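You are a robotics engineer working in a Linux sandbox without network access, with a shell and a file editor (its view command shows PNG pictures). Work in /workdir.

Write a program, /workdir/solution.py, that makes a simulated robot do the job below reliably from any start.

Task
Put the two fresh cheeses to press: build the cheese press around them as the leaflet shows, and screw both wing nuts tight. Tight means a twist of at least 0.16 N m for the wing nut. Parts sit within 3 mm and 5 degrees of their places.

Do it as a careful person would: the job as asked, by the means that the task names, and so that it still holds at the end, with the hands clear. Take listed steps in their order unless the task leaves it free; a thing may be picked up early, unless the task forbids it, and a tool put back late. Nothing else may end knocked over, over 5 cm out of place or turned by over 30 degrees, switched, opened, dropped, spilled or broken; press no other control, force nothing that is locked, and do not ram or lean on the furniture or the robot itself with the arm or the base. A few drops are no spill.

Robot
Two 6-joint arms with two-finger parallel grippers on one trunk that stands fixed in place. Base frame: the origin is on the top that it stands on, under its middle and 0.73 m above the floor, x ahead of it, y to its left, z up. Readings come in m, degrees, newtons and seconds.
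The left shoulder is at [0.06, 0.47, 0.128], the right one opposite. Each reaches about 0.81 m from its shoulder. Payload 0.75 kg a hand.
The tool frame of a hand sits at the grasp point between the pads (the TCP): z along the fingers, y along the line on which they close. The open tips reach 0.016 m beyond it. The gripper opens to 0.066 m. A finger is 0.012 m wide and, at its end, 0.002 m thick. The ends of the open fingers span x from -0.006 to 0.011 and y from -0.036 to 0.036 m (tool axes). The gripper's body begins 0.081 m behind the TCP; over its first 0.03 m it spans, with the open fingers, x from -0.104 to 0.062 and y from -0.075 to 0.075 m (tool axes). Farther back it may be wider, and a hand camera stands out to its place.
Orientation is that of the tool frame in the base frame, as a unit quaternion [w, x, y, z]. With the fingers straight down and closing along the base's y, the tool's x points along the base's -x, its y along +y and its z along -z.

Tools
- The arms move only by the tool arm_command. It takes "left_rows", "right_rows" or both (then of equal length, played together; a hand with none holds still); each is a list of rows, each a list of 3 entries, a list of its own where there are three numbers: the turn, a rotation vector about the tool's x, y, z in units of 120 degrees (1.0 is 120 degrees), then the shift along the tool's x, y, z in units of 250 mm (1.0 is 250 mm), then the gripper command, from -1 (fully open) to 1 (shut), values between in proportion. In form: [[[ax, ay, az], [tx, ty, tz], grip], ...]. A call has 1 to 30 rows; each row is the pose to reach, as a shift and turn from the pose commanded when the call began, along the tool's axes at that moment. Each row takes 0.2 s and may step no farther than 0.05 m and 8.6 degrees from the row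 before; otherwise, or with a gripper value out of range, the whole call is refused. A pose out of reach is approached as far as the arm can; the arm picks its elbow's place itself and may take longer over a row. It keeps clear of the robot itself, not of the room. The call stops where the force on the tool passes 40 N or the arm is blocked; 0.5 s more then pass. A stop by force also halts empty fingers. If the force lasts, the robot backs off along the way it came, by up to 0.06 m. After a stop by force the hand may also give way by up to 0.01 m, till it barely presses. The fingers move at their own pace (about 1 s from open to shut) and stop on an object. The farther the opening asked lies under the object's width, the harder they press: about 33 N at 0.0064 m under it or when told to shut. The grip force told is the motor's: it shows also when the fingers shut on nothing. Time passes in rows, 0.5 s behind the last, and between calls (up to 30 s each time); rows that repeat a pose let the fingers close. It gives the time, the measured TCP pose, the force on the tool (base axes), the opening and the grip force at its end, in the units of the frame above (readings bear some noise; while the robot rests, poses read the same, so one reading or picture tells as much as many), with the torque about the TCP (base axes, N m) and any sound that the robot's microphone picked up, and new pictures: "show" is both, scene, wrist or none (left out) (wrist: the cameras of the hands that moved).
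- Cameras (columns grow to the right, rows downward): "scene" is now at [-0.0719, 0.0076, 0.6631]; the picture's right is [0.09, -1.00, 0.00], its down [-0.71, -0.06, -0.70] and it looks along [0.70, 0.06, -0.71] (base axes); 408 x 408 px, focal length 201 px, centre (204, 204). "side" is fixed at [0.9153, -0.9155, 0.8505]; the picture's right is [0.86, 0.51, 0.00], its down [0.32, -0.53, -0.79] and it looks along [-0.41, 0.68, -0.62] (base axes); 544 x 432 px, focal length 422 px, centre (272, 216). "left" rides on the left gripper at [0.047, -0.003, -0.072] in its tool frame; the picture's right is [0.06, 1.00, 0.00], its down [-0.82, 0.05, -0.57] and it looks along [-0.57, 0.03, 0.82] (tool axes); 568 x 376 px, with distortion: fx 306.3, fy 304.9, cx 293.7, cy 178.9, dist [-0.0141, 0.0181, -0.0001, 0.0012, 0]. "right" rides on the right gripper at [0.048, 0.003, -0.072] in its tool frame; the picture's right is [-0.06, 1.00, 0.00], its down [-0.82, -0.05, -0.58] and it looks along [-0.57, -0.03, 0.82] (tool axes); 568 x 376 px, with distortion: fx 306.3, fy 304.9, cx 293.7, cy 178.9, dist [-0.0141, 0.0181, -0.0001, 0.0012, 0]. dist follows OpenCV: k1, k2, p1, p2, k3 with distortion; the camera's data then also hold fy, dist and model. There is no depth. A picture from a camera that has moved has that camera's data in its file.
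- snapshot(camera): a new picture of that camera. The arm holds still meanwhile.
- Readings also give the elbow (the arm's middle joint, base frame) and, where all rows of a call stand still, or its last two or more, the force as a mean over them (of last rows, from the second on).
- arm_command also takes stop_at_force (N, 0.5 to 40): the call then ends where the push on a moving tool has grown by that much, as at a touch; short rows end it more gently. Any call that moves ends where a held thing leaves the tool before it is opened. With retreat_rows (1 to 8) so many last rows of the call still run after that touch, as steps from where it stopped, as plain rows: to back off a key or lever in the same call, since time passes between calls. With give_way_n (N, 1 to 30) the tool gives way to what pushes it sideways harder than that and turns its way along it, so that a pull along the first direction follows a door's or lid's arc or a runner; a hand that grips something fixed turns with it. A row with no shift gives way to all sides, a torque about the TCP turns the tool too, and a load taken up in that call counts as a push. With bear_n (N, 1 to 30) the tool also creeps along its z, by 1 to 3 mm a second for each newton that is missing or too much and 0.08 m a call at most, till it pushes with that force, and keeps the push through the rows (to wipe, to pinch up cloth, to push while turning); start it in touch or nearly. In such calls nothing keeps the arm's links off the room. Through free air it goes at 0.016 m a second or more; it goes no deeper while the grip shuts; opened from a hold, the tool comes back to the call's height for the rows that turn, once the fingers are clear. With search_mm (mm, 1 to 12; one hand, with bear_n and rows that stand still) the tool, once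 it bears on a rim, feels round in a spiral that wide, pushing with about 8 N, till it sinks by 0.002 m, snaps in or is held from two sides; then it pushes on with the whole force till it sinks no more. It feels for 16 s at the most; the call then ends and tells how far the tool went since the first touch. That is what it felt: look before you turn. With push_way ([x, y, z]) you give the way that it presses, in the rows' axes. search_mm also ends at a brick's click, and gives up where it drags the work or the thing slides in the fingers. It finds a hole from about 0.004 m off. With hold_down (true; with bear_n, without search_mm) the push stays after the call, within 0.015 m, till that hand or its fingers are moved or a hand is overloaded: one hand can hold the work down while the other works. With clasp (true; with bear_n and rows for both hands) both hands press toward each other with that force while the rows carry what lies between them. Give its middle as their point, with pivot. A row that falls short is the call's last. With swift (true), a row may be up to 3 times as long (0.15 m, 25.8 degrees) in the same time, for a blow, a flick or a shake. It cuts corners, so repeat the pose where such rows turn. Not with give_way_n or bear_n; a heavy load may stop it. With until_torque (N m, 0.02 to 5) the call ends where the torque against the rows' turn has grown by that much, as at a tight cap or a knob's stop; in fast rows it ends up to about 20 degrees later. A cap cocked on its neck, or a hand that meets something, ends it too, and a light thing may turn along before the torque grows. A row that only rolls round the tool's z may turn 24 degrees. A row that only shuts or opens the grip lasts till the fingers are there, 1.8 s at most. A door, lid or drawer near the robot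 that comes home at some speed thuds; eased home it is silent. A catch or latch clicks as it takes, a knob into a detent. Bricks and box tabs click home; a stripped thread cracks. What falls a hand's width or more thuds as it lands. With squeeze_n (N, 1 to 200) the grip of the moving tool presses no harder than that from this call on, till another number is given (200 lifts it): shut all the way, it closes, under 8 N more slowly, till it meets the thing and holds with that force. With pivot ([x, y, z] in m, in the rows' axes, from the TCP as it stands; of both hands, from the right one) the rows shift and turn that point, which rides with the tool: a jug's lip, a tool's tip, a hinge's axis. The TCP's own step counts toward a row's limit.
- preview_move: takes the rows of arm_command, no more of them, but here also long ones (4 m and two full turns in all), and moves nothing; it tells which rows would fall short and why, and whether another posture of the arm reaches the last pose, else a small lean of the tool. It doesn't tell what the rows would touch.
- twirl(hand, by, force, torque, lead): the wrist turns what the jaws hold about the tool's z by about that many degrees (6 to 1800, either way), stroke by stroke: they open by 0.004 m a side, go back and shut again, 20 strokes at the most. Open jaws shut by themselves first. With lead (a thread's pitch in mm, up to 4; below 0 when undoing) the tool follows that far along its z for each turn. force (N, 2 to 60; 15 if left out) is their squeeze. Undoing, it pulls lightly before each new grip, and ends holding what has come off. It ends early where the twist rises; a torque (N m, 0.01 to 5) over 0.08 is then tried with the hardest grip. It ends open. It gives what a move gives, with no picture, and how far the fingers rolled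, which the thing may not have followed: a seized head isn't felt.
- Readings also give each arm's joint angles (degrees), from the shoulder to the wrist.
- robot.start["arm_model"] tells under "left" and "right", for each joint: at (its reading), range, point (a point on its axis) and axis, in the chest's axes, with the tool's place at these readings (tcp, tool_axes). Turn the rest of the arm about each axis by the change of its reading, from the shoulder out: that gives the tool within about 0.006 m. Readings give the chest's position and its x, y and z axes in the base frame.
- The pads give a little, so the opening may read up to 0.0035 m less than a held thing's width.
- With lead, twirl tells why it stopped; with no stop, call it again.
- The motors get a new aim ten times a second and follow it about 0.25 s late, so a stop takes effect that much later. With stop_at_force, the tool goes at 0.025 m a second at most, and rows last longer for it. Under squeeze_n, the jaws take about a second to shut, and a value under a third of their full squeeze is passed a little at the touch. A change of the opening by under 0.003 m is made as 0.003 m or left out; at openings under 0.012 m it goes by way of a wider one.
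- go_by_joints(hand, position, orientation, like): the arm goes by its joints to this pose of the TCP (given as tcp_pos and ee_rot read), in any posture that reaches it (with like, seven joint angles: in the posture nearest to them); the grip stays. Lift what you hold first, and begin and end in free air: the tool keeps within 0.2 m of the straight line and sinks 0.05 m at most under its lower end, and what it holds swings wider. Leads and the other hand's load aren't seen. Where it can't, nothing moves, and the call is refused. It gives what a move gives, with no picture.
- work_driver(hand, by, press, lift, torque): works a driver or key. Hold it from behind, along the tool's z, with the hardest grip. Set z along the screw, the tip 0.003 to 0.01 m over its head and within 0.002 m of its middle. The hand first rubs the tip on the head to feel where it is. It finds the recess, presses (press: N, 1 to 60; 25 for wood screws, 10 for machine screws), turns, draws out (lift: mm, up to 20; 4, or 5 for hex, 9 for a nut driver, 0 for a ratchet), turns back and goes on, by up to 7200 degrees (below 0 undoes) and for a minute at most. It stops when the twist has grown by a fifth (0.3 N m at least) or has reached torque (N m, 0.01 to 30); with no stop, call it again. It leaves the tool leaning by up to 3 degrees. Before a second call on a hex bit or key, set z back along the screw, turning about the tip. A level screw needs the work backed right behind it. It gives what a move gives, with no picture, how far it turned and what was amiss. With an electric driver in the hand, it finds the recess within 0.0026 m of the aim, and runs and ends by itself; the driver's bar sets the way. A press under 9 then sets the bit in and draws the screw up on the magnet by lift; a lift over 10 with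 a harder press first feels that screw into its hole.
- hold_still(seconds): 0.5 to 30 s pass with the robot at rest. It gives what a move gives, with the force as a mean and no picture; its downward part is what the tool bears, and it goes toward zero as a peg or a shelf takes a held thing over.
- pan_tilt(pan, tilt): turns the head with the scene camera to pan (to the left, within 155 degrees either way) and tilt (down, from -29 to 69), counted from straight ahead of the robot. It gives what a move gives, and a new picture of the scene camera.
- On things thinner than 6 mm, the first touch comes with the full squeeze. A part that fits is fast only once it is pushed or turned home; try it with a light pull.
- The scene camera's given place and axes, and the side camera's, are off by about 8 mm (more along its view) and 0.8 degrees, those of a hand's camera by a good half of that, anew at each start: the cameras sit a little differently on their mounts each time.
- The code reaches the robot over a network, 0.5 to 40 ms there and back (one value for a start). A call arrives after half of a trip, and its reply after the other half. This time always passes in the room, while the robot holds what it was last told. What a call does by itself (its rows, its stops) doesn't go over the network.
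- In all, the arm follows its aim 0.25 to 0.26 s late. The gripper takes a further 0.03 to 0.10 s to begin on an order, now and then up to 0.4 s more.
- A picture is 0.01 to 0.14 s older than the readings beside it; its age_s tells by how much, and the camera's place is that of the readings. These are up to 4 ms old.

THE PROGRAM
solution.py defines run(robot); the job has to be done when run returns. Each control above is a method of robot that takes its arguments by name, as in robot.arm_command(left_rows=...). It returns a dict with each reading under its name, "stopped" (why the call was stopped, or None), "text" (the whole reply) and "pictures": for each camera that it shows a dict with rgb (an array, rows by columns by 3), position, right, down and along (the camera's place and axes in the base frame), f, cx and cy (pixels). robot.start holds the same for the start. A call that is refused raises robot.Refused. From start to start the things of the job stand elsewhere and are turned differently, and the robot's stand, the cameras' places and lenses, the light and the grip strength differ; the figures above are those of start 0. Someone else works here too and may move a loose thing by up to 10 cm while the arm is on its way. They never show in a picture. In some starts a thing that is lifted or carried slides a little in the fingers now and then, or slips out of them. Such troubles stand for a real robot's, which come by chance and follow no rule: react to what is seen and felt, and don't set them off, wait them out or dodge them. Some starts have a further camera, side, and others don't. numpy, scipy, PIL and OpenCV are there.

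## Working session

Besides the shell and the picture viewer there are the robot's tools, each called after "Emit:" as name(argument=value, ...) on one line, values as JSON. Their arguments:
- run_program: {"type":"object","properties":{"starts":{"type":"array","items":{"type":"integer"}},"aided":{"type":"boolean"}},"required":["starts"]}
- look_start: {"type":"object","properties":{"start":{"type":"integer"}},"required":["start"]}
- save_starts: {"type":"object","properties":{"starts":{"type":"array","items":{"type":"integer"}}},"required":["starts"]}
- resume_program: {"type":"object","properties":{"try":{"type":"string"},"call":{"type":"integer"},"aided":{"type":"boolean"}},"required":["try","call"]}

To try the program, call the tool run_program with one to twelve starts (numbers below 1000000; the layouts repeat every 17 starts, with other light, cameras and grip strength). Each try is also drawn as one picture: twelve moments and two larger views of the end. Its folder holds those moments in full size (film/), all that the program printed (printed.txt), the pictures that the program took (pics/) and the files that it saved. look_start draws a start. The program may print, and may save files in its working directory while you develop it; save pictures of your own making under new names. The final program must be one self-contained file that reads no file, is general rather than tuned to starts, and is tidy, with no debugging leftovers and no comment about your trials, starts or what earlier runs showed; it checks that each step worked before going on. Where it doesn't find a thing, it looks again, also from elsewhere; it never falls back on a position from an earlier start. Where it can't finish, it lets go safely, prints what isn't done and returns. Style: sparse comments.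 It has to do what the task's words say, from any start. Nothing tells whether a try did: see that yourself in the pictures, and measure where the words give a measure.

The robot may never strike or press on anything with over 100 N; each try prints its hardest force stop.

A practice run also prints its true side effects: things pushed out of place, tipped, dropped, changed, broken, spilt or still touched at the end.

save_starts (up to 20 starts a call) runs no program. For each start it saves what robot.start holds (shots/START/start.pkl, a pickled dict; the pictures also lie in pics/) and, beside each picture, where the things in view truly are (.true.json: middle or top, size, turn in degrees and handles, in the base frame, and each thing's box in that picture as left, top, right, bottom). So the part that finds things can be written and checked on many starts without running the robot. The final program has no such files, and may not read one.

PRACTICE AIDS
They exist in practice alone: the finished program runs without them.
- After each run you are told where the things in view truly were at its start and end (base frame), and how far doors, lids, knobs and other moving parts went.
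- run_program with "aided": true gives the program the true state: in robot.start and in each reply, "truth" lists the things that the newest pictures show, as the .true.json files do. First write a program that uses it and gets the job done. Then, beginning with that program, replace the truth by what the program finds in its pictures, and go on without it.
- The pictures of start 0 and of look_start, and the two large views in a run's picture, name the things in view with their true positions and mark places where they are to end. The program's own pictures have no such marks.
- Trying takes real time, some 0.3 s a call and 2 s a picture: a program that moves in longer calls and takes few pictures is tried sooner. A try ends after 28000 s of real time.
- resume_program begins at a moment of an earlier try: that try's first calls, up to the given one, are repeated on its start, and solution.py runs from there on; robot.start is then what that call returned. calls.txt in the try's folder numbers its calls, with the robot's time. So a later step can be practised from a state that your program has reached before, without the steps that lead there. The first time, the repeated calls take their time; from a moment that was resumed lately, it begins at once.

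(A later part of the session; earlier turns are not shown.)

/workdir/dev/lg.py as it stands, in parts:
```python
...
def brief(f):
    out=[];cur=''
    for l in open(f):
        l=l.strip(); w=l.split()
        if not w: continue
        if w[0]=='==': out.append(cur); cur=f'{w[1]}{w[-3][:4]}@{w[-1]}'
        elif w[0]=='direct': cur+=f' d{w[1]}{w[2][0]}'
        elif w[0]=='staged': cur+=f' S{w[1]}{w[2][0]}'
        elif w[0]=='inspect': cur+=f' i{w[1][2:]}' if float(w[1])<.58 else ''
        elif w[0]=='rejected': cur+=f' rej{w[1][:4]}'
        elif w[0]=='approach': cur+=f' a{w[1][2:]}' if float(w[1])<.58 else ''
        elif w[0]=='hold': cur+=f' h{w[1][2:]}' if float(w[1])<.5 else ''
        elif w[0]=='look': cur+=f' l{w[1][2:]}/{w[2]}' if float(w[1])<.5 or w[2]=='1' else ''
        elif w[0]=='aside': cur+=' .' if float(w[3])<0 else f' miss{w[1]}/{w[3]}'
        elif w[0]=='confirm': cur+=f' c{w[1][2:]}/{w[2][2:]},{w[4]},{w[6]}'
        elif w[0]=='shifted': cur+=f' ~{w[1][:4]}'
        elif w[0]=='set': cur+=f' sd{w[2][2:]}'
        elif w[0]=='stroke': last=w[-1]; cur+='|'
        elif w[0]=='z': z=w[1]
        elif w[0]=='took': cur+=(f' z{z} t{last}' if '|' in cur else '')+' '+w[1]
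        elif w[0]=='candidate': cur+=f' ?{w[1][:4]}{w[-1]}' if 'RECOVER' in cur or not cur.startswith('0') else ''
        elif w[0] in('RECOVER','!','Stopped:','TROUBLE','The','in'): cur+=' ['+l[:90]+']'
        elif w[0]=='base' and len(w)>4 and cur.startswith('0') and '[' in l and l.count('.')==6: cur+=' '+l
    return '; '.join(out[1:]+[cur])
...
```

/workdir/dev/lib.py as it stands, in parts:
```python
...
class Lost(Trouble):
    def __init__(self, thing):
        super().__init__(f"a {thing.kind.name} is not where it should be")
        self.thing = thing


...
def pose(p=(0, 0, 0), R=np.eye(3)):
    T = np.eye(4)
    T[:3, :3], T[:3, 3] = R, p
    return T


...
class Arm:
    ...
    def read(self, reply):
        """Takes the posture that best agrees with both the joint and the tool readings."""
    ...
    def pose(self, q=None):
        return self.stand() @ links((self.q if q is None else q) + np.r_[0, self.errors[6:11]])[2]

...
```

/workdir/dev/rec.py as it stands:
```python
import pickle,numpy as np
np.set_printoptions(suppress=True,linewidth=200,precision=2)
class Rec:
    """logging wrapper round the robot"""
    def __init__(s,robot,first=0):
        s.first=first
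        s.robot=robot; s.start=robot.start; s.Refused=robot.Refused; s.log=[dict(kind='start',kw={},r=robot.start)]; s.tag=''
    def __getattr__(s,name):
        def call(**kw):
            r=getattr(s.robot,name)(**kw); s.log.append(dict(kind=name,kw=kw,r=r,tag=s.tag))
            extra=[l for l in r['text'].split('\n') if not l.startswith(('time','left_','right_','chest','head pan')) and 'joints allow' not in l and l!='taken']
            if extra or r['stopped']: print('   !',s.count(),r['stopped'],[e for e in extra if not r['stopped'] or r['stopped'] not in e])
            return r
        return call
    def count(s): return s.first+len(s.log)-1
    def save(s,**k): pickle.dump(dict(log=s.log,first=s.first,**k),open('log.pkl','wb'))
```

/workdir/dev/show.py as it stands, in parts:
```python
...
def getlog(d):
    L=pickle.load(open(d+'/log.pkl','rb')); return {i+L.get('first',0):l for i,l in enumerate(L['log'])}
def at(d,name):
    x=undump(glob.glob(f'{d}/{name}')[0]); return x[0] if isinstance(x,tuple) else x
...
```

```bash
cd /workdir/dev; sed -i "s/'chest','head pan'))/'chest','head pan','stops so far'))/" rec.py; sed -i "s/        if not w: continue/        if not w or 'stops so far' in l and 'None' in l: continue/" lg.py; python lg.py 040 | sed 's/stopped in row [0-9]* (\(.\)[a-z]* hand)/\1/g; s/; the commanded[^]]*\]/]/g; s/RECOVER //g; s/is not where it should be/lost/g'
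```

```text
040_start123 0base@2 294s; 0base@20 base [-1.1 -0.3  0.2 -0.  -0.  -0.4] 75s; 1pan@37 d0.8r ~whey rejwhey miss1.4/6.6 miss1.3/6.1 miss2.5/5.6 miss1.5/6.2 miss1.9/6.0 miss2.6/2.2 miss3.3/3.3 miss1.4/4.3 miss1.0/3.1 miss2.1/5.3 miss2.1/1.3 miss3.5/3.0 [the whey pan does not go in] ~whey ~whey sd85; 1pan@156 d0.8r ~whey [the whey pan cannot be put in as it is held] ~whey ~whey sd88; 1pan@175 d0.78r ~whey [the whey pan cannot be put in as it is held] ~whey sd86; 1pan@193 d0.78r [the whey pan cannot be put in as it is held] sd85; 1pan@211 d0.78r ~whey miss1.7/5.7 miss1.5/4.0 miss0.9/4.2 miss1.8/4.6 miss3.1/4.8 miss2.8/2.7 miss1.3/4.3 miss3.0/4.4 miss1.2/4.8 miss3.0/2.1 miss2.3/4.1 miss3.0/1.5 [the whey pan does not go in] ~whey ~whey sd82; 1pan@327 d0.77r ~whey [the whey pan cannot be put in as it is held] ~whey ~whey sd79; 1pan@345 d0.76r ~whey [the whey pan cannot be put in as it is held] [the whey pan cannot be put down as it is held] [Stopped: dev limit: the whey pan cannot be put down as it is held. Not done: place a whey ] 

040_start124 0base@2 319s; 0base@20 base [-2.4  0.5  0.2 -0.1 -0.1  0.5] 79s; 1pan@38 d0.8r rejwhey miss4.0/1.6 miss0.6/0.0 . c69/72,1.8,0.1 126s; 2hoop@76 d1.43l . c73/73,0.2,0.3 86s; 3hoop@100 d2.2l . c75/77,0.3,1.0 101s; 4chee@128 d1.48l ~chee ~chee miss1.3/6.9 . c48/60,3.3,1.3 110s; 5chee@159 d1.45l . c47/59,4.6,3.4 101s; 6foll@185 d1.34l miss1.8/6.4 ~foll . c52/52,1.7,-0.1 119s; 7foll@217 d1.08l ~foll ~foll miss3.1/7.7 miss2.5/7.9 . c60/63,1.0,-0.4 180s; 8bar@260 d0.79r . c08/66,0.2,32.8 [the bar is not in its seat]; 8bar@292 d0.73r . c83/85,1.6,-0.1 106s; 9spri@322 d1.75r . c54/54,1.8,0.1 94s; 10spri@347 ~spri d0.82r . c71/75,1.2,-0.0 109s; 11coll@374 ~coll d2.43r . c82/81,0.9,-0.0 101s; 12coll@403 d0.55r . c85/85,0.7,-0.2 93s; 13nut@432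 i53 d2.73r ~wing a47 ~wing . c69/70,0.5,-0.1 103s; 13nut@458||||||||||||| z161.3 t28.] 526s; 14nut@595 ~wing dinfF S8.97r sd76 63s; 14nut@614 d5.22r . c69/70,0.6,0.3 101s; 14nut@642||||||||||||| z161.3 t26.] 283s [The press is built and both wing nuts are tight.] 

040_start126 0base@2 325s; 0base@20 base [-0.8 -2.1  0.2 -0.  -0.1 -0.6] 72s; 1pan@37 d1.24r ~whey miss0.3/3.1 rejwhey miss2.0/4.2 . c67/66,1.0,-0.2 153s; 2hoop@81 d1.34l . c69/69,1.5,0.1 88s; 3hoop@106 d3.29l . c68/68,1.4,0.3 99s; 4chee@132 d1.33l ~chee . c75/60,1.6,0.2 90s; 5chee@157 ~chee d0.82l . c52/65,2.9,-1.7 102s; 6foll@186 d1.4l . c51/51,1.6,0.1 91s; 7foll@209 d1.16l . c56/62,1.5,-0.2 95s; 8bar@237 d2.1r miss0.6/2.0 miss0.4/2.1 miss2.1/2.4 miss2.6/2.5 . c87/88,0.7,0.3 250s; 9spri@303 ~spri d3.65r rejspri . c54/69,0.7,-1.2 102s; 10spri@329 d1.02r ~spri . c64/68,0.1,-0.0 100s; 11coll@356 d8.93r S3.51r sd82 69s; 11coll@372 d0.97l . c74/73,0.6,0.2 104s; 12coll@401 d1.24r . c63/65,1.2,-0.2 92s; 13nut@429 dinfF S10.8r sd78 73s; 13nut@445 d9.8r S6.71r a57 a57 sd73 80s; 13nut@461 d0.83l . c56/56,0.5,0.1 95s; 13nut@483||||||||||||| z160.9 t28.] 517s; 14nut@612 ?wing0.75 10s; 14nut@614 i16 [a wing nut lost] ?wing0.74; 14nut@623 i24 [a wing nut lost] ?wing0.36 ?wing0.03 ?wing0.66 ?wing0.29 ?wing0.46; 14nut@633 i18 [a wing nut lost] ?wing0.47 ?wing0.32 ?wing0.42 ?wing0.5 ?wing0.45 ?wing0.21 ?wing0.37 ?wing0.31 ?wing0.16 ?wing0.12 ?wing0.2 ?wing0.48 ?wing0.24 ?wing0.16 ?wing0.56; 14nut@655 d0.55r . c71/71,0.5,0.0 63s; 14nut@683||||||||||||| z161.7 t28.] 276s [The press is built and both wing nuts are tight.] 

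040_start128 0base@2 327s; 0base@20 base [ 4.2 -5.5  0.3 -0.  -0.1 -1.5] 82s; 1pan@36 dinfF S0.97r ~whey ~whey ~whey sd54 70s; 1pan@53 [! 54 None ["right hand out of reach, approached as far as the arm can: row 4 (row 4: the a] i07 [a whey pan lost] [! 60 None ["right hand out of reach, approached as far as the arm can: row 6 (row 6: the a] ?whey0.69 ?whey0.21 ?whey0.33 ?whey0.18 ?whey0.13; 1pan@61 dinfF S1.56r sd74 69s; 1pan@82 dinfF S1.55r ~whey sd81 53s; 1pan@98 dinfF S1.55r ~whey ~whey sd72 66s; 1pan@115 rejwhey dinfF S1.53r ~whey sd79 64s; 1pan@133 dinfF S1.54r ~whey sd62 69s; 1pan@150 [! 151 None ["right hand out of reach, approached as far as the arm can: row 5 (row 5: the ] ~whey dinfF S1.54r [! 161 r: the held thing left the tool] [r: the held thing left the tool] ?whey0.76; 1pan@169 dinfF S1.19r sd83 64s; 1pan@187 dinfF S1.55r sd81 47s; 1pan@201 dinfF S1.55r ~whey sd79 58s; 1pan@216 dinfF S1.56r h49 sd84 58s [Stopped: None. Not done: place a whey pan, place a hoop, place a hoop, place a cheese, pla] 

040_start129 0base@2 302s; 0base@20 base [-5.2 -2.1  0.2 -0.1 -0.  -0.7] 115s; 1pan@38 d5.0r . c67/73,1.2,-1.8 87s; 2hoop@62 d3.51l . c75/75,0.9,0.4 81s; 3hoop@87 d1.23l . c77/77,0.9,0.6 82s; 4chee@112 d2.07l ~chee . c53/64,3.1,2.8 97s; 5chee@135 d1.34l [the cheese cannot be put in as it is held] sd90; 5chee@157 ~chee d1.74l [the cheese cannot be put in as it is held] sd99; 5chee@177 d1.47l [the cheese cannot be put in as it is held] sd99; 5chee@196 d1.47l [the cheese cannot be put in as it is held] sd99; 5chee@216 d1.91l ~chee [the cheese cannot be put in as it is held] sd98; 5chee@235 d1.48l [the cheese cannot be put in as it is held] sd99; 5chee@256 d1.49l ~chee [the cheese cannot be put in as it is held] sd98; 5chee@275 d1.47l [the cheese cannot be put in as it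 is held] sd98; 5chee@294 d1.48l ~chee [Stopped: dev limit: the cheese cannot be put in as it is held. Not done: place a cheese, p] sd98 

040_start130 0base@2 287s; 0base@20 ~pres base [-2.6  2.1  0.3 -0.1 -0.   0.4] 82s; 1pan@37 d0.79r miss1.8/0.7 miss0.7/1.7 miss0.8/0.9 . c67/67,1.4,-0.5 138s; 2hoop@78 d2.4l [! 93 l: the held thing left the tool] [l: the held thing left the tool] [a hoop lost] [! 113 None ["left hand out of reach, approached as far as the arm can: row 10 (row 10: the] ?hoop0.46 [! 120 None ['left hand out of reach, approached as far as the arm can: row 1 (row 1: the a] [! 121 None ['left hand out of reach, approached as far as the arm can: row 13 (row 13: the] [! 122 None ['left hand out of reach, approached as far as the arm can: row 1 (row 1: the a] [a move was refused (row 1 steps farther than a row can; nothing moved)] [! 143 None ["left hand out of reach, approached as far as the arm can: row 10 (row 10: the] ?hoop0.5 [! 150 None ['left hand out of reach, approached as far as the arm can: row 1 (row 1: the a] [! 151 None ['left hand out of reach, approached as far as the arm can: row 13 (row 13: the] [! 152 None ['left hand out of reach, approached as far as the arm can: row 1 (row 1: the a] [a move was refused (row 1 steps farther than a row can; nothing moved)] [! 173 None ["left hand out of reach, approached as far as the arm can: row 10 (row 10: the] ?hoop0.51; 2hoop@178 i00 [a hoop lost] ?hoop1.06; 2hoop@187 d3.25l . c64/64,0.6,0.5 122s; 3hoop@223 i06 [a hoop lost] ?hoop0.24 ?hoop0.56 ?hoop0.41; 3hoop@235 i04 [a hoop lost] ?hoop0.22 ?hoop0.84; 3hoop@244 d1.66l . c67/67,0.2,0.1 98s; 4chee@271 i00 [a cheese lost] ?chee0.41 ?chee0.23 ?chee0.86; 4chee@293 i04 [Stopped: dev limit: a cheese lost. Not done: place a cheese, place a ] 

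040_start133 0base@2 292s; 0base@20 base [-1.7 -1.5  0.2 -0.1 -0.1 -0. ] 81s; 1pan@35 d1.42r ~whey miss2.5/1.0 . c70/71,0.3,-0.3 130s; 2hoop@71 d0.93l [! 80 l: the held thing left the tool] [l: the held thing left the tool] [a hoop lost] [! 94 None ["left hand out of reach, approached as far as the arm can: row 7 (row 7: the ar] ?hoop0.07 [! 108 l: the force on the tool passed its limit at 48 N (the re] [l: the force on the tool passed its limit at 48 N (the ] ?hoop0.93; 2hoop@125 i21 [a hoop lost] ?hoop0.27 ?hoop1.12; 2hoop@134 d0.91l [a hoop lost] ?hoop1.05; 2hoop@147 d1.11l . c78/78,0.4,0.3 89s; 3hoop@175 d1.98l . c77/77,1.0,0.3 88s; 4chee@201 d1.16l ~chee rejchee . c46/72,3.3,0.9 104s; 5chee@228 ~chee d0.48l rejchee rejchee . c53/51,1.6,0.1 96s; 6foll@256 d1.65l . c64/66,0.7,0.0 105s; 7foll@281 d0.38l . c67/69,1.6,0.2 95s; 8bar@305 d3.23r [! 318 r: the held thing left the tool] [r: the held thing left the tool] ?bar1.14; 8bar@325 d2.65r . c83/86,0.4,-0.2 89s; 9spri@348 d4.53r . c66/74,0.6,-2.3 107s; 10spri@374 d0.77r . c62/73,2.2,-1.6 93s; 11coll@400 d2.6r . c78/79,0.2,-0.1 97s; 12coll@425 d0.76r . c80/81,0.2,0.1 87s; 13nut@450 d7.6r a53 ~wing [the wing nut cannot be put in as it is held] sd64; 13nut@469 d5.97r . c70/70,0.3,-0.0 84s; 13nut@491|||||||||||| z161.4 t29.] 470s; 14nut@607 i54 dinfF S10.7r a50 ~wing sd68 53s; 14nut@622 i49 d4.41r ~wing [a wing nut lost] ?wing0.78; 14nut@635 d9.45r . c67/68,0.4,0.4 87s; 14nut@657|||||||||||| z161.4 t28.] 267s [The press is built and both wing nuts are tight.] 

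040_start135 0base@2 322s; 0base@20 base [ 0.5  1.2  0.1 -0.  -0.1 -1.2] 79s; 1pan@36 d1.23r ~whey . c68/69,1.6,-0.4 94s; 2hoop@61 d0.74l . c62/62,0.6,0.4 87s; 3hoop@85 d1.08l [! 96 l: the held thing left the tool] [l: the held thing left the tool] [a hoop lost] ?hoop0.67 ?hoop0.18 ?hoop0.36 ?hoop0.36 ?hoop0.27; 3hoop@115 ~hoop i51 d1.09l ~hoop [the hoop has moved]; 3hoop@123 d1.1l . c65/65,0.4,0.3 80s; 4chee@144 d1.06l ~chee . c58/63,2.1,-0.2 101s; 5chee@170 i00 [a cheese lost] ?chee0.95; 5chee@179 d0.69l rejchee . c56/60,1.8,0.2 85s; 6foll@202 i57 d0.82l ~foll . c52/56,1.1,0.1 94s; 7foll@225 d0.81l . c54/65,1.0,-3.5 96s; 8bar@252 d2.55r miss0.6/1.8 miss1.1/1.6 miss0.6/2.5 miss0.3/1.9 miss0.1/2.1 miss1.9/2.2 miss2.9/2.4 miss0.5/2.0 . [! 344 None ["right hand out of reach, approached as far as the arm can: row 1 (row 1: the ] c27/75,1.6,33.7 [the bar is not in its seat]; 8bar@352 d2.02l miss0.7/2.4 . c30/76,0.8,32.6 [the bar is not in its seat]; 8bar@392 d2.06l miss0.6/2.1 . c17/84,0.8,33.1 [the bar is not in its seat]; 8bar@433 d2.07l miss2.2/2.9 . c28/76,0.7,33.0 [the bar is not in its seat]; 8bar@469 d2.06l miss2.1/2.7 miss3.0/2.9 miss0.8/2.4 miss2.2/3.2 . c82/85,0.9,0.0 234s; 9spri@532 d4.38r . c60/73,2.4,-1.6 106s; 10spri@557 ~spri d2.8r . c61/75,1.5,-1.6 98s; 11coll@581 d10.93r S3.39r sd70 61s; 11coll@597 d1.08l . c76/79,0.4,-0.1 89s; 12coll@626 d1.27r . c75/76,0.3,0.1 110s; 13nut@650 i57 d8.64r a57 a54 ~wing [Stopped: dev limit: the wing nut cannot be put in as it is held. Not done: place a wing nu] sd55 
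```

```bash
cd /workdir/dev; export OMP_NUM_THREADS=1 OPENBLAS_NUM_THREADS=1; cat >> show.py <<'E'
E
cat > calls.py <<'E'
"""calls.py run a b [side]"""
from show import *
d=glob.glob('/workdir/runs/'+sys.argv[1])[0]; log=getlog(d); a,b=int(sys.argv[2]),int(sys.argv[3]); o=at(d,'state_end*'); names=sys.argv[5:] 
arm=o.left if sys.argv[4]=='l' else o.right; s=arm.side
for i in range(a,b+1):
    l=log[i]; r=l['r']; arm.read(r); T=arm.pose(); n=len(l['kw'].get(s+'_rows',[]))
    if not n and l['kind']=='arm_command' and not r['pictures']: continue
    tr=[(np.round(np.array(t['centre'])/MM).astype(int).tolist(),t.get('tilt')) for t in r.get('truth') or [] if any(x in t['name'] for x in names) and 'board' not in t['name']]
    print(i,l['kind'][:3],n,'t%.0f'%r['time'],(T[:3,3]/MM).round(1),arm.q.round().astype(int),'w%.1f g%.0f'%(arm.width/MM,r[s+'_finger_force']),np.round(r[s+'_force']),(r['stopped'] or '')[:60],*tr)
E
python calls.py 040*130 86 124 l hoop; python - <<'E'
from show import *
log=getlog('/workdir/runs/040_start130'); print(log[113]['r']['text'][:600])
log=getlog('/workdir/runs/040_start128'); print(log[54]['r']['text'][:600])
E
```

```text
86 arm 5 t245 [646.  200.5  55.4] [ -21   46   58  -16   49 -146] w65.5 g0 [1. 0. 0.]  ([646, 196, 34], 0) ([626, 350, 34], 0)
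87 arm 5 t247 [644.3 201.6  52.4] [ -21   46   58  -16   49 -146] w65.5 g0 [ 2. -1. -0.]  ([646, 196, 34], 0) ([626, 350, 34], 0)
88 arm 5 t248 [643.  201.8  51.6] [ -21   46   58  -16   50 -146] w65.5 g0 [-1.  0. -1.]  ([646, 196, 34], 0) ([626, 350, 34], 0)
89 arm 5 t250 [643.3 201.6  52.4] [ -21   46   58  -16   50 -146] w65.5 g0 [-1.  0. -1.]  ([646, 196, 34], 0) ([626, 350, 34], 0)
90 arm 3 t252 [643.1 201.2  52.6] [ -21   46   58  -16   50 -146] w59.4 g10 [0. 1. 2.]  ([645, 195, 34], 0) ([626, 350, 34], 0)
91 arm 7 t254 [643.  201.7  63.5] [ -21   45   57  -15   52 -147] w59.4 g10 [ 2. -1. -2.]  ([645, 195, 45], 0) ([626, 350, 34], 0)
92 arm 7 t256 [642.6 201.1  89.8] [ -21   44   54  -15   56 -148] w59.4 g10 [ 1. -0. -2.]  ([644, 195, 71], 1) ([626, 350, 34], 0)
93 arm 18 t258 [543.4  71.5 125.2] [ -37   39   56  -12   58 -153] w43.9 g0 [ 2. -1. -0.] stopped in row 6 (left hand): the held thing left the tool; 
94 arm 11 t261 [541.5  72.9 235.7] [ -37   40   34  -10   77 -158] w0.0 g0 [-3.  3. -1.] 
95 go_ 0 t261 [539.6  74.1 234.9] [ -37   40   34  -10   78 -158] w0.0 g0 [-2.  1. -1.] 
96 go_ 0 t262 [539.6  74.1 235.1] [ -37   40   34  -10   78 -158] w0.0 g0 [-0.  0. -1.] 
97 arm 22 t268 [251.8 239.9  74.2] [-39  11 112 -18  81 -30] w0.0 g0 [-0.  0.  0.] 
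98 arm 3 t269 [251.9 239.8  74.3] [-39  11 112 -18  81 -30] w65.8 g0 [-1.  1.  0.] 
99 arm 6 t271 [267.  239.9 101.6] [-37  11 107 -17  87 -31] w65.8 g0 [ 0. -0. -1.] 
100 arm 12 t274 [266.7 238.5 203.4] [-38   5  94 -18 104 -37] w65.8 g0 [ 0.  1. -1.] 
101 go_ 0 t275 [265.4 239.1 206.5] [-38   4  94 -18 104 -37] w65.8 g0 [ 2. -1.  1.] 
102 go_ 0 t276 [265.2 239.3 206.4] [-38   4  94 -18 104 -37] w65.8 g0 [ 1. -1.  1.] 
104 arm 12 t281 [180.1 237.4  88.5] [-67 -12 132   5  59 -67] w65.8 g0 [-1.  1. -1.] 
105 arm 21 t286 [270.2 294.9  86.7] [-37  -9 129  -5  60  88] w65.8 g0 [-1. -0. -1.] 
106 arm 14 t290 [383.9 245.5  83.9] [-28  29  82 -13  96 155] w65.8 g0 [-2.  1. -1.] 
107 arm 12 t294 [286.4 245.8 167.7] [-56 -14 120  19  64 120] w65.8 g0 [0. 1. 0.] 
108 arm 15 t297 [350.9 361.2 216.3] [-26 -15 109   9  78  56] w65.8 g0 [ 0. -1.  0.] 
109 arm 15 t301 [358.9 470.  262. ] [  0 -15 100   0  90   0] w65.8 g0 [-1. -0.  0.] 
110 arm 0 t306 [359.2 470.  262.1] [  0 -15 100   0  90   0] w65.8 g0 [-0. -0. -0.] 
111 arm 0 t308 [359.2 470.  262.1] [  0 -15 100   0  90   0] w65.8 g0 [-0.  0.  1.] 
113 arm 15 t317 [142.7 464.1 166.8] [ 48 -55 145 -19 102  92] w65.8 g0 [-0.  1.  1.] 
114 arm 18 t322 [408.2 488.   97.2] [ 12  25  89 -16 102 140] w65.8 g0 [-1. -0. -1.] 
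115 arm 23 t327 [384.8 558.7 253.5] [ 13   1  85   4 103   1] w65.8 g0 [-0. -0.  0.] 
116 arm 0 t332 [384.8 559.1 253.6] [ 13   1  85   4 103   1] w65.8 g0 [-0.  0. -0.] 
117 arm 7 t334 [385.2 557.5 253.7] [ 13   1  85   4 103   1] w65.8 g0 [-0. -1. -1.] 
118 arm 0 t336 [385.1 557.6 253.9] [ 13   1  85   4 103   1] w65.8 g0 [ 1. -0. -1.] 
119 arm 20 t343 [576.6 579.9 226.3] [  20   39   34  -23  106 -120] w65.8 g0 [2. 1. 1.] 
120 arm 23 t344 [575.7 609.6 218.8] [  23   50   15  -23  117 -123] w65.8 g0 [-2. -1. -1.] 
121 arm 13 t347 [500.3 784.8 193.1] [  38   51   16   -6  115 -154] w65.8 g0 [-1. -3. -1.] 
122 arm 12 t348 [501.2 785.5 192.7] [  38   51   16   -6  115 -154] w65.8 g0 [-0. -0.  0.] 
123 hol 0 t349 [501.2 785.4 192.5] [  38   51   16   -6  115 -154] w65.8 g0 [ 0. -0.  1.] a move was refused (row 1 steps farther than a row can; noth
124 arm 3 t350 [501.2 785.3 192.4] [  38   51   16   -6  115 -154] w65.8 g0 [0. 1. 1.] 
time: 316.8
left_tcp_pos: [0.1392, 0.4633, 0.1649]
left_ee_rot: [0.12, 0.384, 0.904, -0.145]
left_force: [-0.3, 1.3, 0.6]
left_moment: [0.01, -0.02, -0.02]
left_grip_width: 0.0658
left_finger_force: 0.1
left_joint angles: [-47.8, -55.5, 0.0, 144.9, 18.8, 101.6, -91.9]
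left_elbow: [-0.084, 0.312, 0.3471]
left hand out of reach, approached as far as the arm can: row 10 (row 10: the arm would meet the robot's body; short by 0.021 m and 6.0 degrees)
right_tcp_pos: [0.3572, -0.4688, 0.2621]
right_ee_rot: [0.049, 0.002, 0.999, 0.001]
right_force: [1.6, 0.5, 0.5]
right_moment: [0.02, 0.04, 0.02]
righ
time: 186.6
left_tcp_pos: [0.3577, 0.4701, 0.2598]
left_ee_rot: [0.044, -0.001, 0.999, -0.002]
left_force: [0.1, -0.5, -0.1]
left_moment: [-0.02, 0.0, 0.05]
left_grip_width: 0.0394
left_finger_force: 0.1
left_joint angles: [-0.2, -14.8, 0.0, 99.9, 0.2, 89.8, -0.1]
left_elbow: [0.041, 0.4701, 0.4331]
right_tcp_pos: [0.1835, -0.4338, 0.0766]
right_ee_rot: [0.026, 0.017, 0.999, 0.021]
right_force: [0.9, -1.2, 0.5]
right_moment: [0.03, -0.05, 0.02]
right_grip_width: 0.0207
right_finger_force: 0.1
right_joint angles: [13.9, -43.1, 0.0, 155.0, 1.8, 64.7, 15.1]
right_elbow: [-0.0968, -0.509, 0.3881]
```

```bash
cd /workdir/dev; export OMP_NUM_THREADS=1 OPENBLAS_NUM_THREADS=1; python calls.py 040*133 77 82 l hoop | cut -c1-200; python calls.py 040*133 104 110 l hoop| cut -c1-250; echo; python calls.py 040*133 314 320 r bar| cut -c1-200; echo; python calls.py 040*135 93 98 l hoop| cut -c1-200; echo; python calls.py 040*128 158 162 r pan| cut -c1-200
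```

```text
77 arm 7 t241 [611.9 289.3  53.4] [-22  32  82  18  38 144] w66.0 g0 [-1.  1. -0.]  ([620, 287, 34], 0) ([679, 399, 34], 0)
78 arm 3 t243 [612.1 289.8  53.8] [-22  32  82  18  38 144] w59.6 g11 [ 1. -0. -1.]  ([621, 288, 34], 0) ([679, 399, 34], 0)
79 arm 7 t245 [611.3 290.1  64.6] [-22  31  81  17  40 145] w59.6 g11 [ 0. -2. -2.]  ([621, 289, 45], 1) ([679, 399, 34], 0)
80 arm 7 t247 [609.7 290.6  93.3] [-22  29  79  16  44 147] w47.8 g0 [ 0.  0. -0.] stopped in row 7 (left hand): the held thing left the tool;  ([627, 333, 34], 0) ([679, 399, 34], 0)
81 arm 12 t250 [609.5 290.5 205.3] [-22  25  65  13  61 153] w0.2 g0 [-1. -1. -2.]  ([627, 333, 34], 0) ([679, 399, 34], 0)
82 go_ 0 t251 [608.8 290.8 203.5] [-22  24  66  13  60 153] w0.2 g0 [ 4. -2.  1.]  ([627, 333, 34], 0) ([679, 399, 34], 0)
104 arm 13 t314 [384.4 228.  209.9] [-35   9  82  -4  88 -63] w65.6 g0 [-2.  1. -1.]  ([627, 333, 34], 0) ([679, 399, 34], 0)
105 arm 13 t317 [503.7 250.  235.9] [ -19   21   62  -18   88 -115] w65.6 g0 [ 1. -1.  1.]  ([627, 333, 34], 0) ([679, 399, 34], 0)
106 arm 18 t321 [252.  265.3 221.7] [-47  -1  95   0 107 -24] w65.6 g0 [-0.  1. -0.]  ([627, 333, 34], 0) ([679, 399, 34], 0)
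107 arm 8 t323 [166.1  97.5 185.3] [-75  12  82   1  94 -42] w65.4 g0 [ 2. -0.  1.]  ([627, 333, 34], 0) ([679, 399, 34], 0)
108 arm 12 t325 [138.4  91.  184.1] [-79  11  84   1  92 -35] w65.2 g0 [1. 0. 0.] stopped in row 4 (left hand): the force on the tool passed i ([627, 333, 34], 0) ([679, 399, 34], 0)
109 arm 3 t326 [138.6  91.  184.1] [-79  11  84   1  92 -35] w65.2 g0 [1. 0. 0.]  ([627, 333, 34], 0) ([679, 399, 34], 0)
110 arm 6 t328 [139.6  88.5 234.7] [-78  10  75  -1  99 -35] w65.6 g0 [ 0.  2. -1.]  ([627, 333, 34], 0) ([679, 399, 34], 0)

314 arm 5 t842 [ 454.1 -138.7   30.9] [31 52 49 25 97 45] w50.0 g0 [-0. -1. -2.]  ([445, -137, 19], 0)
315 arm 5 t843 [ 452.5 -139.9   29.4] [31 52 50 25 97 45] w50.0 g0 [-2. -2. -0.]  ([445, -137, 19], 0)
316 arm 3 t845 [ 453.4 -139.5   31.6] [31 52 49 25 97 45] w29.6 g31 [ 0. -1. -1.]  ([445, -137, 22], 0)
317 arm 7 t847 [ 453.6 -140.    45.2] [31 51 48 25 99 45] w29.6 g31 [-0. -0. -1.]  ([446, -138, 35], 0)
318 arm 7 t849 [ 454.8 -139.    73.7] [ 31  50  45  25 103  47] w0.0 g24 [3. 1. 0.] stopped in row 7 (right hand): the held thing left the tool; ([445, -143, 19], 0)
319 go_ 0 t850 [ 454.7 -139.    73.6] [ 31  50  45  25 103  47] w0.0 g24 [3. 1. 1.]  ([445, -143, 19], 0)
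320 arm 3 t852 [ 454.3 -139.2   74.8] [ 31  50  45  25 103  48] w50.4 g0 [ 1. -1. -0.]  ([445, -143, 19], 0)

93 arm 3 t281 [620.4 487.6  51.4] [  2  35  73  -1  57 148] w58.8 g10 [ 0.  0. -0.]  ([620, 487, 30], 11) ([399, -7, 46], 0)
94 arm 7 t283 [619.6 487.3  65. ] [  2  34  72  -1  60 148] w58.8 g10 [ 0.  0. -2.]  ([619, 486, 43], 12) ([399, -7, 46], 0)
95 arm 7 t285 [618.4 486.8  94.1] [  2  33  69  -1  64 148] w58.8 g9 [-1. -0. -1.]  ([618, 486, 72], 12) ([399, -7, 46], 0)
96 arm 23 t289 [540.1 191.  185.9] [-35  37  44  14  92 122] w46.9 g0 [ 2. -0.  1.] stopped in row 11 (left hand): the held thing left the tool; ([576, 260, 34], 0) ([399, -7, 46], 0)
97 arm 6 t292 [540.4 191.6 233.1] [-35  40  30  14 101 124] w0.0 g7 [-1.  0. -2.]  ([576, 260, 34], 0) ([399, -7, 46], 0)
98 go_ 0 t293 [538.4 192.4 232.5] [-35  40  30  14 102 125] w0.0 g8 [-2.  2. -1.]  ([576, 260, 34], 0) ([399, -7, 46], 0)

158 arm 3 t430 [ 276.2 -479.3   24.9] [ -3  -3 137   2  58  -3] w2.4 g20 [0. 0. 0.]  ([267, -436, 9], 0)
159 arm 7 t432 [ 280.4 -480.7   42.8] [ -3  -6 136   1  62  -3] w2.2 g20 [-1.  0. -2.]  ([271, -437, 26], 2)
160 arm 7 t434 [ 284.3 -482.    75.2] [ -3 -10 132   1  68  -4] w2.2 g20 [-1. -0. -0.]  ([275, -439, 58], 3)
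161 arm 15 t440 [ 415.7 -374.9   96.5] [ 16   7 108  -3  66 -83] w0.0 g15 [-2. -1. -1.] stopped in row 15 (right hand): the held thing left the tool ([352, -398, 15], 7)
162 go_ 0 t441 [ 415.7 -374.4   96.5] [ 16   7 108  -2  66 -83] w0.0 g16 [-0.  0. -0.]  ([352, -398, 15], 7)
```

```bash
cd /workdir/dev; export OMP_NUM_THREADS=1 OPENBLAS_NUM_THREADS=1; python calls.py 040*123 41 62 r pan | cut -c1-200; sed -n '/== 1 whey pan call 37/,/aside 2.5/p' ../runs/040_start123/printed.txt | grep -v "base \["
```

```text
41 arm 7 t152 [ 471.2 -449.8  102.9] [ 3 20 88 -1 81 -3] w20.5 g0 [-0. -1. -1.]  ([451, -408, 19], 0)
42 arm 8 t154 [ 465.2 -448.2   63.6] [ 4 22 93 -1 74 -2] w20.5 g0 [1. 1. 0.]  ([451, -408, 19], 0)
43 arm 7 t157 [ 458.6 -450.5   34.9] [ 3 23 97 -1 69 -2] w20.5 g0 [-0. -0.  0.]  ([451, -408, 19], 0)
44 arm 5 t158 [ 460.7 -450.3   34.7] [ 3 23 97 -1 69 -2] w20.5 g0 [ 0.  0. -1.]  ([451, -408, 19], 0)
45 arm 3 t160 [ 460.8 -450.5   34.6] [ 3 23 97 -2 69 -2] w2.2 g33 [1. 1. 1.]  ([451, -408, 19], 0)
46 arm 7 t162 [ 459.5 -450.4   48.2] [ 3 22 96 -1 71 -2] w2.2 g33 [ 0.  1. -3.]  ([450, -408, 32], 1)
47 arm 7 t164 [ 461.  -450.4   76.7] [ 3 20 93 -1 76 -2] w2.2 g33 [ 2.  1. -2.]  ([451, -408, 60], 1)
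48 arm 14 t170 [ 405.6 -147.1  229.7] [ 42   9  81   3  70 101] w2.2 g32 [ 0.  0. -1.]  ([445, -119, 228], 17)
49 arm 13 t173 [335.1 -38.8  69.7] [ 56  29  80   5  62 140] w2.2 g33 [ 2.  1. -0.]  ([379, -29, 55], 0)
50 arm 6 t175 [336.  -45.1  46.9] [ 57  29  84   1  56 143] w2.2 g33 [ 1.  1. -2.]  ([381, -36, 35], 4)
51 arm 0 t180 [335.8 -45.2  46.9] [ 57  29  84   1  56 143] w2.2 g33 [ 0.  0. -1.]  ([381, -36, 35], 4)
52 arm 1 t180 [335.6 -45.3  46.9] [ 57  29  84   1  56 143] w2.2 g32 [ 1.  2. -1.]  ([381, -36, 35], 4)
53 arm 6 t183 [334.7 -46.3  46.8] [ 56  29  84   5  57 140] w2.2 g33 [ 0. -1. -1.]  ([379, -37, 33], 1)
54 arm 5 t184 [335.2 -43.8  46.8] [ 56  29  84   5  57 140] w2.2 g33 [ 0.  1. -1.]  ([380, -34, 33], 1)
55 arm 7 t186 [335.5 -42.6  44. ] [ 56  30  84   5  56 140] w2.2 g33 [-2. -2. 11.]  ([380, -33, 31], 3)
56 arm 7 t188 [335.6 -42.4  44. ] [ 56  29  84   5  56 140] w2.2 g33 [-1. -1. 10.]  ([380, -33, 31], 3)
57 arm 1 t189 [335.6 -42.4  44. ] [ 56  29  84   5  56 140] w2.2 g32 [-1. -1. 10.]  ([380, -33, 31], 3)
58 arm 0 t190 [335.6 -42.4  44. ] [ 56  29  84   5  56 140] w2.2 g33 [-2. -2.  9.]  ([380, -33, 31], 3)
59 arm 6 t192 [333.9 -44.8  47.1] [ 55  28  86   8  55 137] w2.2 g33 [ 1.  1. -0.]  ([378, -35, 33], 1)
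60 arm 5 t194 [334.9 -43.6  47.4] [ 55  28  86   8  54 137] w2.2 g32 [ 1.  1. -1.]  ([379, -33, 33], 1)
61 arm 5 t195 [334.9 -43.7  47.4] [ 55  28  86   8  54 137] w2.2 g33 [-0.  1. -0.]  ([379, -34, 33], 1)
62 arm 7 t197 [335.7 -42.6  44. ] [ 55  29  86   8  53 137] w2.2 g33 [-1. -1. 10.]  ([380, -33, 30], 2)
== 1 whey pan call 37
   inspect 0.72 1 [-0.1 -0.1  0.2 -0.   0.   0. ]
   direct 0.8 right
   approach 0.78 [-0.  -0.1  0.  -0.1 -0.  -0. ]
   approach 0.84 [-0.1 -0.1 -0.  -0.1 -0.1 -0. ]
   width 2.2
   hold 0.78
   picked [ 0.6 -0.2  0.3  1.6  0.2 -0. ]
      shifted whey pan [72.3 77.4 61.2] [-0.3  3.9  2.  -0.6  0.9  0.1]
   hold 0.56
      rejected whey pan 0.65 [ 0.5 -0.2  0.  -0.5 -1.1  0.1]
      look 0.66 2 [ 1.1 -1.6  5.2 -1.5 -3.1  0.1]
   hover [ 0.1  0.2  3.1 -0.2 -0.1  0.1] [ 56.  29.  84.   5.  57. 140.]
   probe 0.0 [ 0.6  1.8  0.8  0.6 -0.5  0.2]
      look 0.70 2 [ 0.6  1.3  0.5 -2.3 -1.3  0. ]
   aside 1.4 above 6.6
   hover [-0.4  0.6  3.6  0.  -0.1  0.2] [ 55.  28.  86.   8.  54. 137.]
   probe 0.0 [ 0.4  1.7  0.6  0.7 -0.4  0. ]
      look 0.72 2 [ 0.4  1.1 -0.2 -2.6 -0.5  0.1]
   aside 1.3 above 6.1
   hover [ 0.2 -0.1  3.6 -0.  -0.3 -0. ] [ 54.  27.  89.  11.  50. 134.]
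   probe 0.0 [ 0.2  2.4 -0.4  0.8 -0.3  0. ]
      look 0.73 2 [ 0.3  2.4 -0.3 -2.4 -0.6  0.1]
   aside 2.5 above 5.6
```

```bash
cd /workdir/dev; export OMP_NUM_THREADS=1 OPENBLAS_NUM_THREADS=1; python calls.py 040*124 272 288 r bar "press base" | cut -c1-200; sed -n '/== 8 bar call 260/,/RECOVER/p' ../runs/040_start124/printed.txt | grep -v "base \["; python calls.py 040*135 380 388 l bar "press base" | cut -c1-200;  sed -n '/== 8 bar call 352/,/RECOVER/p' ../runs/040_start135/printed.txt | grep -v "base \["
```

```text
272 arm 17 t675 [ 451.5 -175.6  211.9] [ 37  10  84  -2  63 -42] w29.5 g33 [-0. -1. -3.]  ([378, -31, 80], 0) ([455, -178, 199], 40)
273 arm 17 t678 [ 379.1 -105.6  338. ] [45  5 69  8 73 82] w29.5 g33 [-0. -0. -2.]  ([378, -31, 80], 0) ([382, -101, 327], 37)
274 arm 17 t683 [374.7 -37.1 202.3] [ 49  25  62  13  79 141] w29.5 g33 [-1. -1. -2.]  ([378, -31, 80], 0) ([376, -33, 191], 1)
275 arm 6 t685 [376.5 -36.2 190. ] [ 49  25  64  13  76 140] w29.5 g33 [-2. -4. -2.]  ([378, -31, 80], 0) ([378, -31, 179], 0)
276 arm 0 t689 [376.6 -35.7 191. ] [ 49  25  64  13  76 140] w29.5 g33 [-2. -2. -1.]  ([378, -31, 80], 0) ([378, -31, 180], 0)
277 arm 1 t690 [376.6 -35.7 191.1] [ 49  25  64  13  76 140] w29.5 g33 [-2. -1. -0.]  ([378, -31, 80], 0) ([378, -31, 180], 0)
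278 arm 5 t692 [378.  -34.  186.8] [ 49  25  65  13  75 140] w29.5 g33 [ 0.  1. -0.]  ([378, -31, 80], 0) ([379, -29, 176], 1)
279 arm 5 t694 [376.8 -34.4 184.3] [ 49  25  65  13  74 140] w29.5 g34 [ 0.  1. -0.]  ([378, -31, 80], 0) ([378, -30, 174], 0)
280 arm 7 t696 [377.6 -35.  174.8] [ 49  25  67  13  72 140] w29.5 g32 [ 2.  4. -1.]  ([378, -31, 80], 0) ([379, -30, 164], 0)
281 arm 1 t696 [377.7 -35.1 174.8] [ 49  25  67  13  72 140] w29.5 g34 [ 3.  3. -0.]  ([378, -31, 80], 0) ([379, -30, 164], 0)
282 arm 0 t697 [377.7 -35.1 174.9] [ 49  25  67  13  72 140] w29.5 g33 [ 2.  3. -0.]  ([378, -31, 80], 0) ([379, -31, 164], 0)
283 arm 19 t702 [377.8 -30.8 137.7] [ 49  25  75  14  62 137] w29.7 g32 [-5. -9. 19.]  ([378, -30, 80], 0) ([379, -30, 135], 1)
284 arm 3 t704 [375.8 -33.  110.9] [ 49  27  76  13  61 137] w49.7 g0 [ 0. -1.  0.]  ([378, -30, 80], 0) ([379, -30, 135], 0)
285 arm 7 t706 [374.5 -41.8 139.9] [ 49  24  76  13  65 138] w49.7 g0 [ 1.  1. -0.]  ([378, -30, 80], 0) ([379, -30, 135], 0)
286 arm 8 t708 [373.1 -56.3 176.2] [ 48  21  74  13  70 138] w49.7 g0 [-1. -1. -1.]  ([378, -30, 80], 0) ([379, -30, 135], 0)
287 arm 0 t708 [373.1 -56.2 176.3] [ 48  21  74  13  70 138] w49.7 g0 [-0. -1. -1.]  ([378, -30, 80], 0) ([379, -30, 135], 0)
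288 go_ 0 t710 [373.2 -56.2 176.6] [ 48  21  74  13  70 138] w49.7 g0 [-1. -1. -0.]  ([378, -30, 80], 0) ([379, -30, 135], 0)
== 8 bar call 260
   inspect 0.97 1 [-0.1  0.   0.   0.  -0.  -0. ]
   direct 0.79 right
   approach 0.99 [ 0.  0.  0. -0.  0.  0.]
   approach 0.98 [ 0.   0.1  0.  -0.  -0.   0. ]
   width 29.5
   hold 0.95
   picked [-0.  -0.   0.1 -0.1  0.6 -0.2]
   hold 0.90
      look 0.89 2 [-0.6 -1.   9.4  0.   0.4  0.3]
   hover [-0.3  0.3  2.5 -0.1  0.1 -0. ] [ 49.  25.  65.  13.  74. 140.]
   probe 0 [ 0.5 -0.3 -6.9  0.  -0.1  0. ]
      look 0.87 2 [ 0.3 -1.2 -6.9  0.1  0.8  0. ]
   aside 1.2 above -3.7
   down  [ 0.9  3.7 24.7  2.3 -1.2  0. ]
   confirm 0.08 0.66 aside 0.2 height 32.8 [-1.5 -0.2  0.  -0.  -0.  -0.1] [ 0.1 -0.1 31.   0.7  6.9  0.1]
lib.py", line 1638, in confirm call 287
   RECOVER the bar is not in its seat
380 arm 7 t920 [412.3  42.1 178.5] [ -42   30   61  -24   77 -121] w29.6 g33 [ 1. -1.  1.]  ([406, 34, 80], 0) ([406, 33, 167], 0)
381 arm 1 t920 [412.4  42.2 178.4] [ -42   30   61  -24   77 -121] w29.6 g33 [ 1. -2. -0.]  ([406, 34, 80], 0) ([406, 33, 167], 0)
382 arm 0 t921 [412.4  42.2 178.3] [ -42   30   61  -24   77 -121] w29.6 g33 [ 1. -2. -0.]  ([406, 34, 80], 0) ([406, 33, 167], 0)
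383 arm 20 t927 [412.5  41.5 143.5] [ -42   29   70  -28   68 -116] w29.6 g33 [-8. 12. 23.]  ([406, 33, 80], 0) ([407, 33, 135], 1)
384 arm 3 t928 [413.6  42.2 115.3] [ -42   32   71  -27   66 -116] w50.7 g0 [ 1. -1.  1.]  ([406, 33, 80], 0) ([407, 33, 135], 0)
385 arm 7 t930 [417.2  57.4 141.3] [ -40   29   71  -27   70 -116] w50.7 g0 [ 1. -1.  0.]  ([406, 33, 80], 0) ([407, 33, 135], 0)
386 arm 8 t932 [421.3  77.4 177.9] [ -38   26   69  -26   75 -116] w50.7 g0 [ 1. -2.  0.]  ([406, 33, 80], 0) ([407, 33, 135], 0)
387 arm 0 t933 [421.5  77.3 178. ] [ -38   26   69  -26   74 -116] w50.7 g0 [ 1. -2.  0.]  ([406, 33, 80], 0) ([407, 33, 135], 0)
388 arm 3 t935 [421.4  77.4 177.9] [ -38   26   69  -26   74 -116] w50.7 g0 [ 0. -0.  1.]  ([406, 33, 80], 0) ([407, 33, 135], 0)
== 8 bar call 352
   inspect 0.88 1 [-0.2 -1.6 -0.8 -0.2 -0.6  0. ]
   direct 2.02 left
   approach 0.82 [ 0.1  0.8  0.5  0.1  0.  -0. ]
   approach 0.89 [ 0.2  0.9  0.4  0.1  0.1 -0.1]
   width 29.6
   hold 0.71
   picked [ 0.  -0.2 -0.  -0.3  0.9 -0.5]
   hold 0.78
      look 0.83 2 [ 0.2  1.9  6.   0.4 -0.4 -0.2]
   hover [ 0.2  0.2  3.2  0.  -0.   0.1] [ -42.   30.   60.  -24.   78. -122.]
   probe 0.0 [ 0.7 -0.5 -0.9 -0.6 -0.4  0.1]
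      look 0.83 2 [ 0.6 -0.3 -0.9 -0.2 -0.4  0.1]
   aside 0.7 above 2.4
   hover [-0.1  0.2  2.8  0.2 -0.  -0. ] [ -42.   30.   60.  -24.   78. -122.]
   probe 0 [-0.1 -0.1 -3.7  0.  -0.2 -0.1]
      look 0.84 2 [ 0.2  0.6 -3.7  0.1 -0.1 -0.1]
   aside 0.8 above -0.5
   down  [ 0.7 -0.7 30.3 -2.6 -0.7  0.5]
   confirm 0.30 0.76 aside 0.8 height 32.6 [-2.6  0.6  0.   0.  -0.   0.1] [ 0.6  0.2 32.1 -0.3 -0.3 -0.1]
lib.py", line 1638, in confirm call 387
   RECOVER the bar is not in its seat
```

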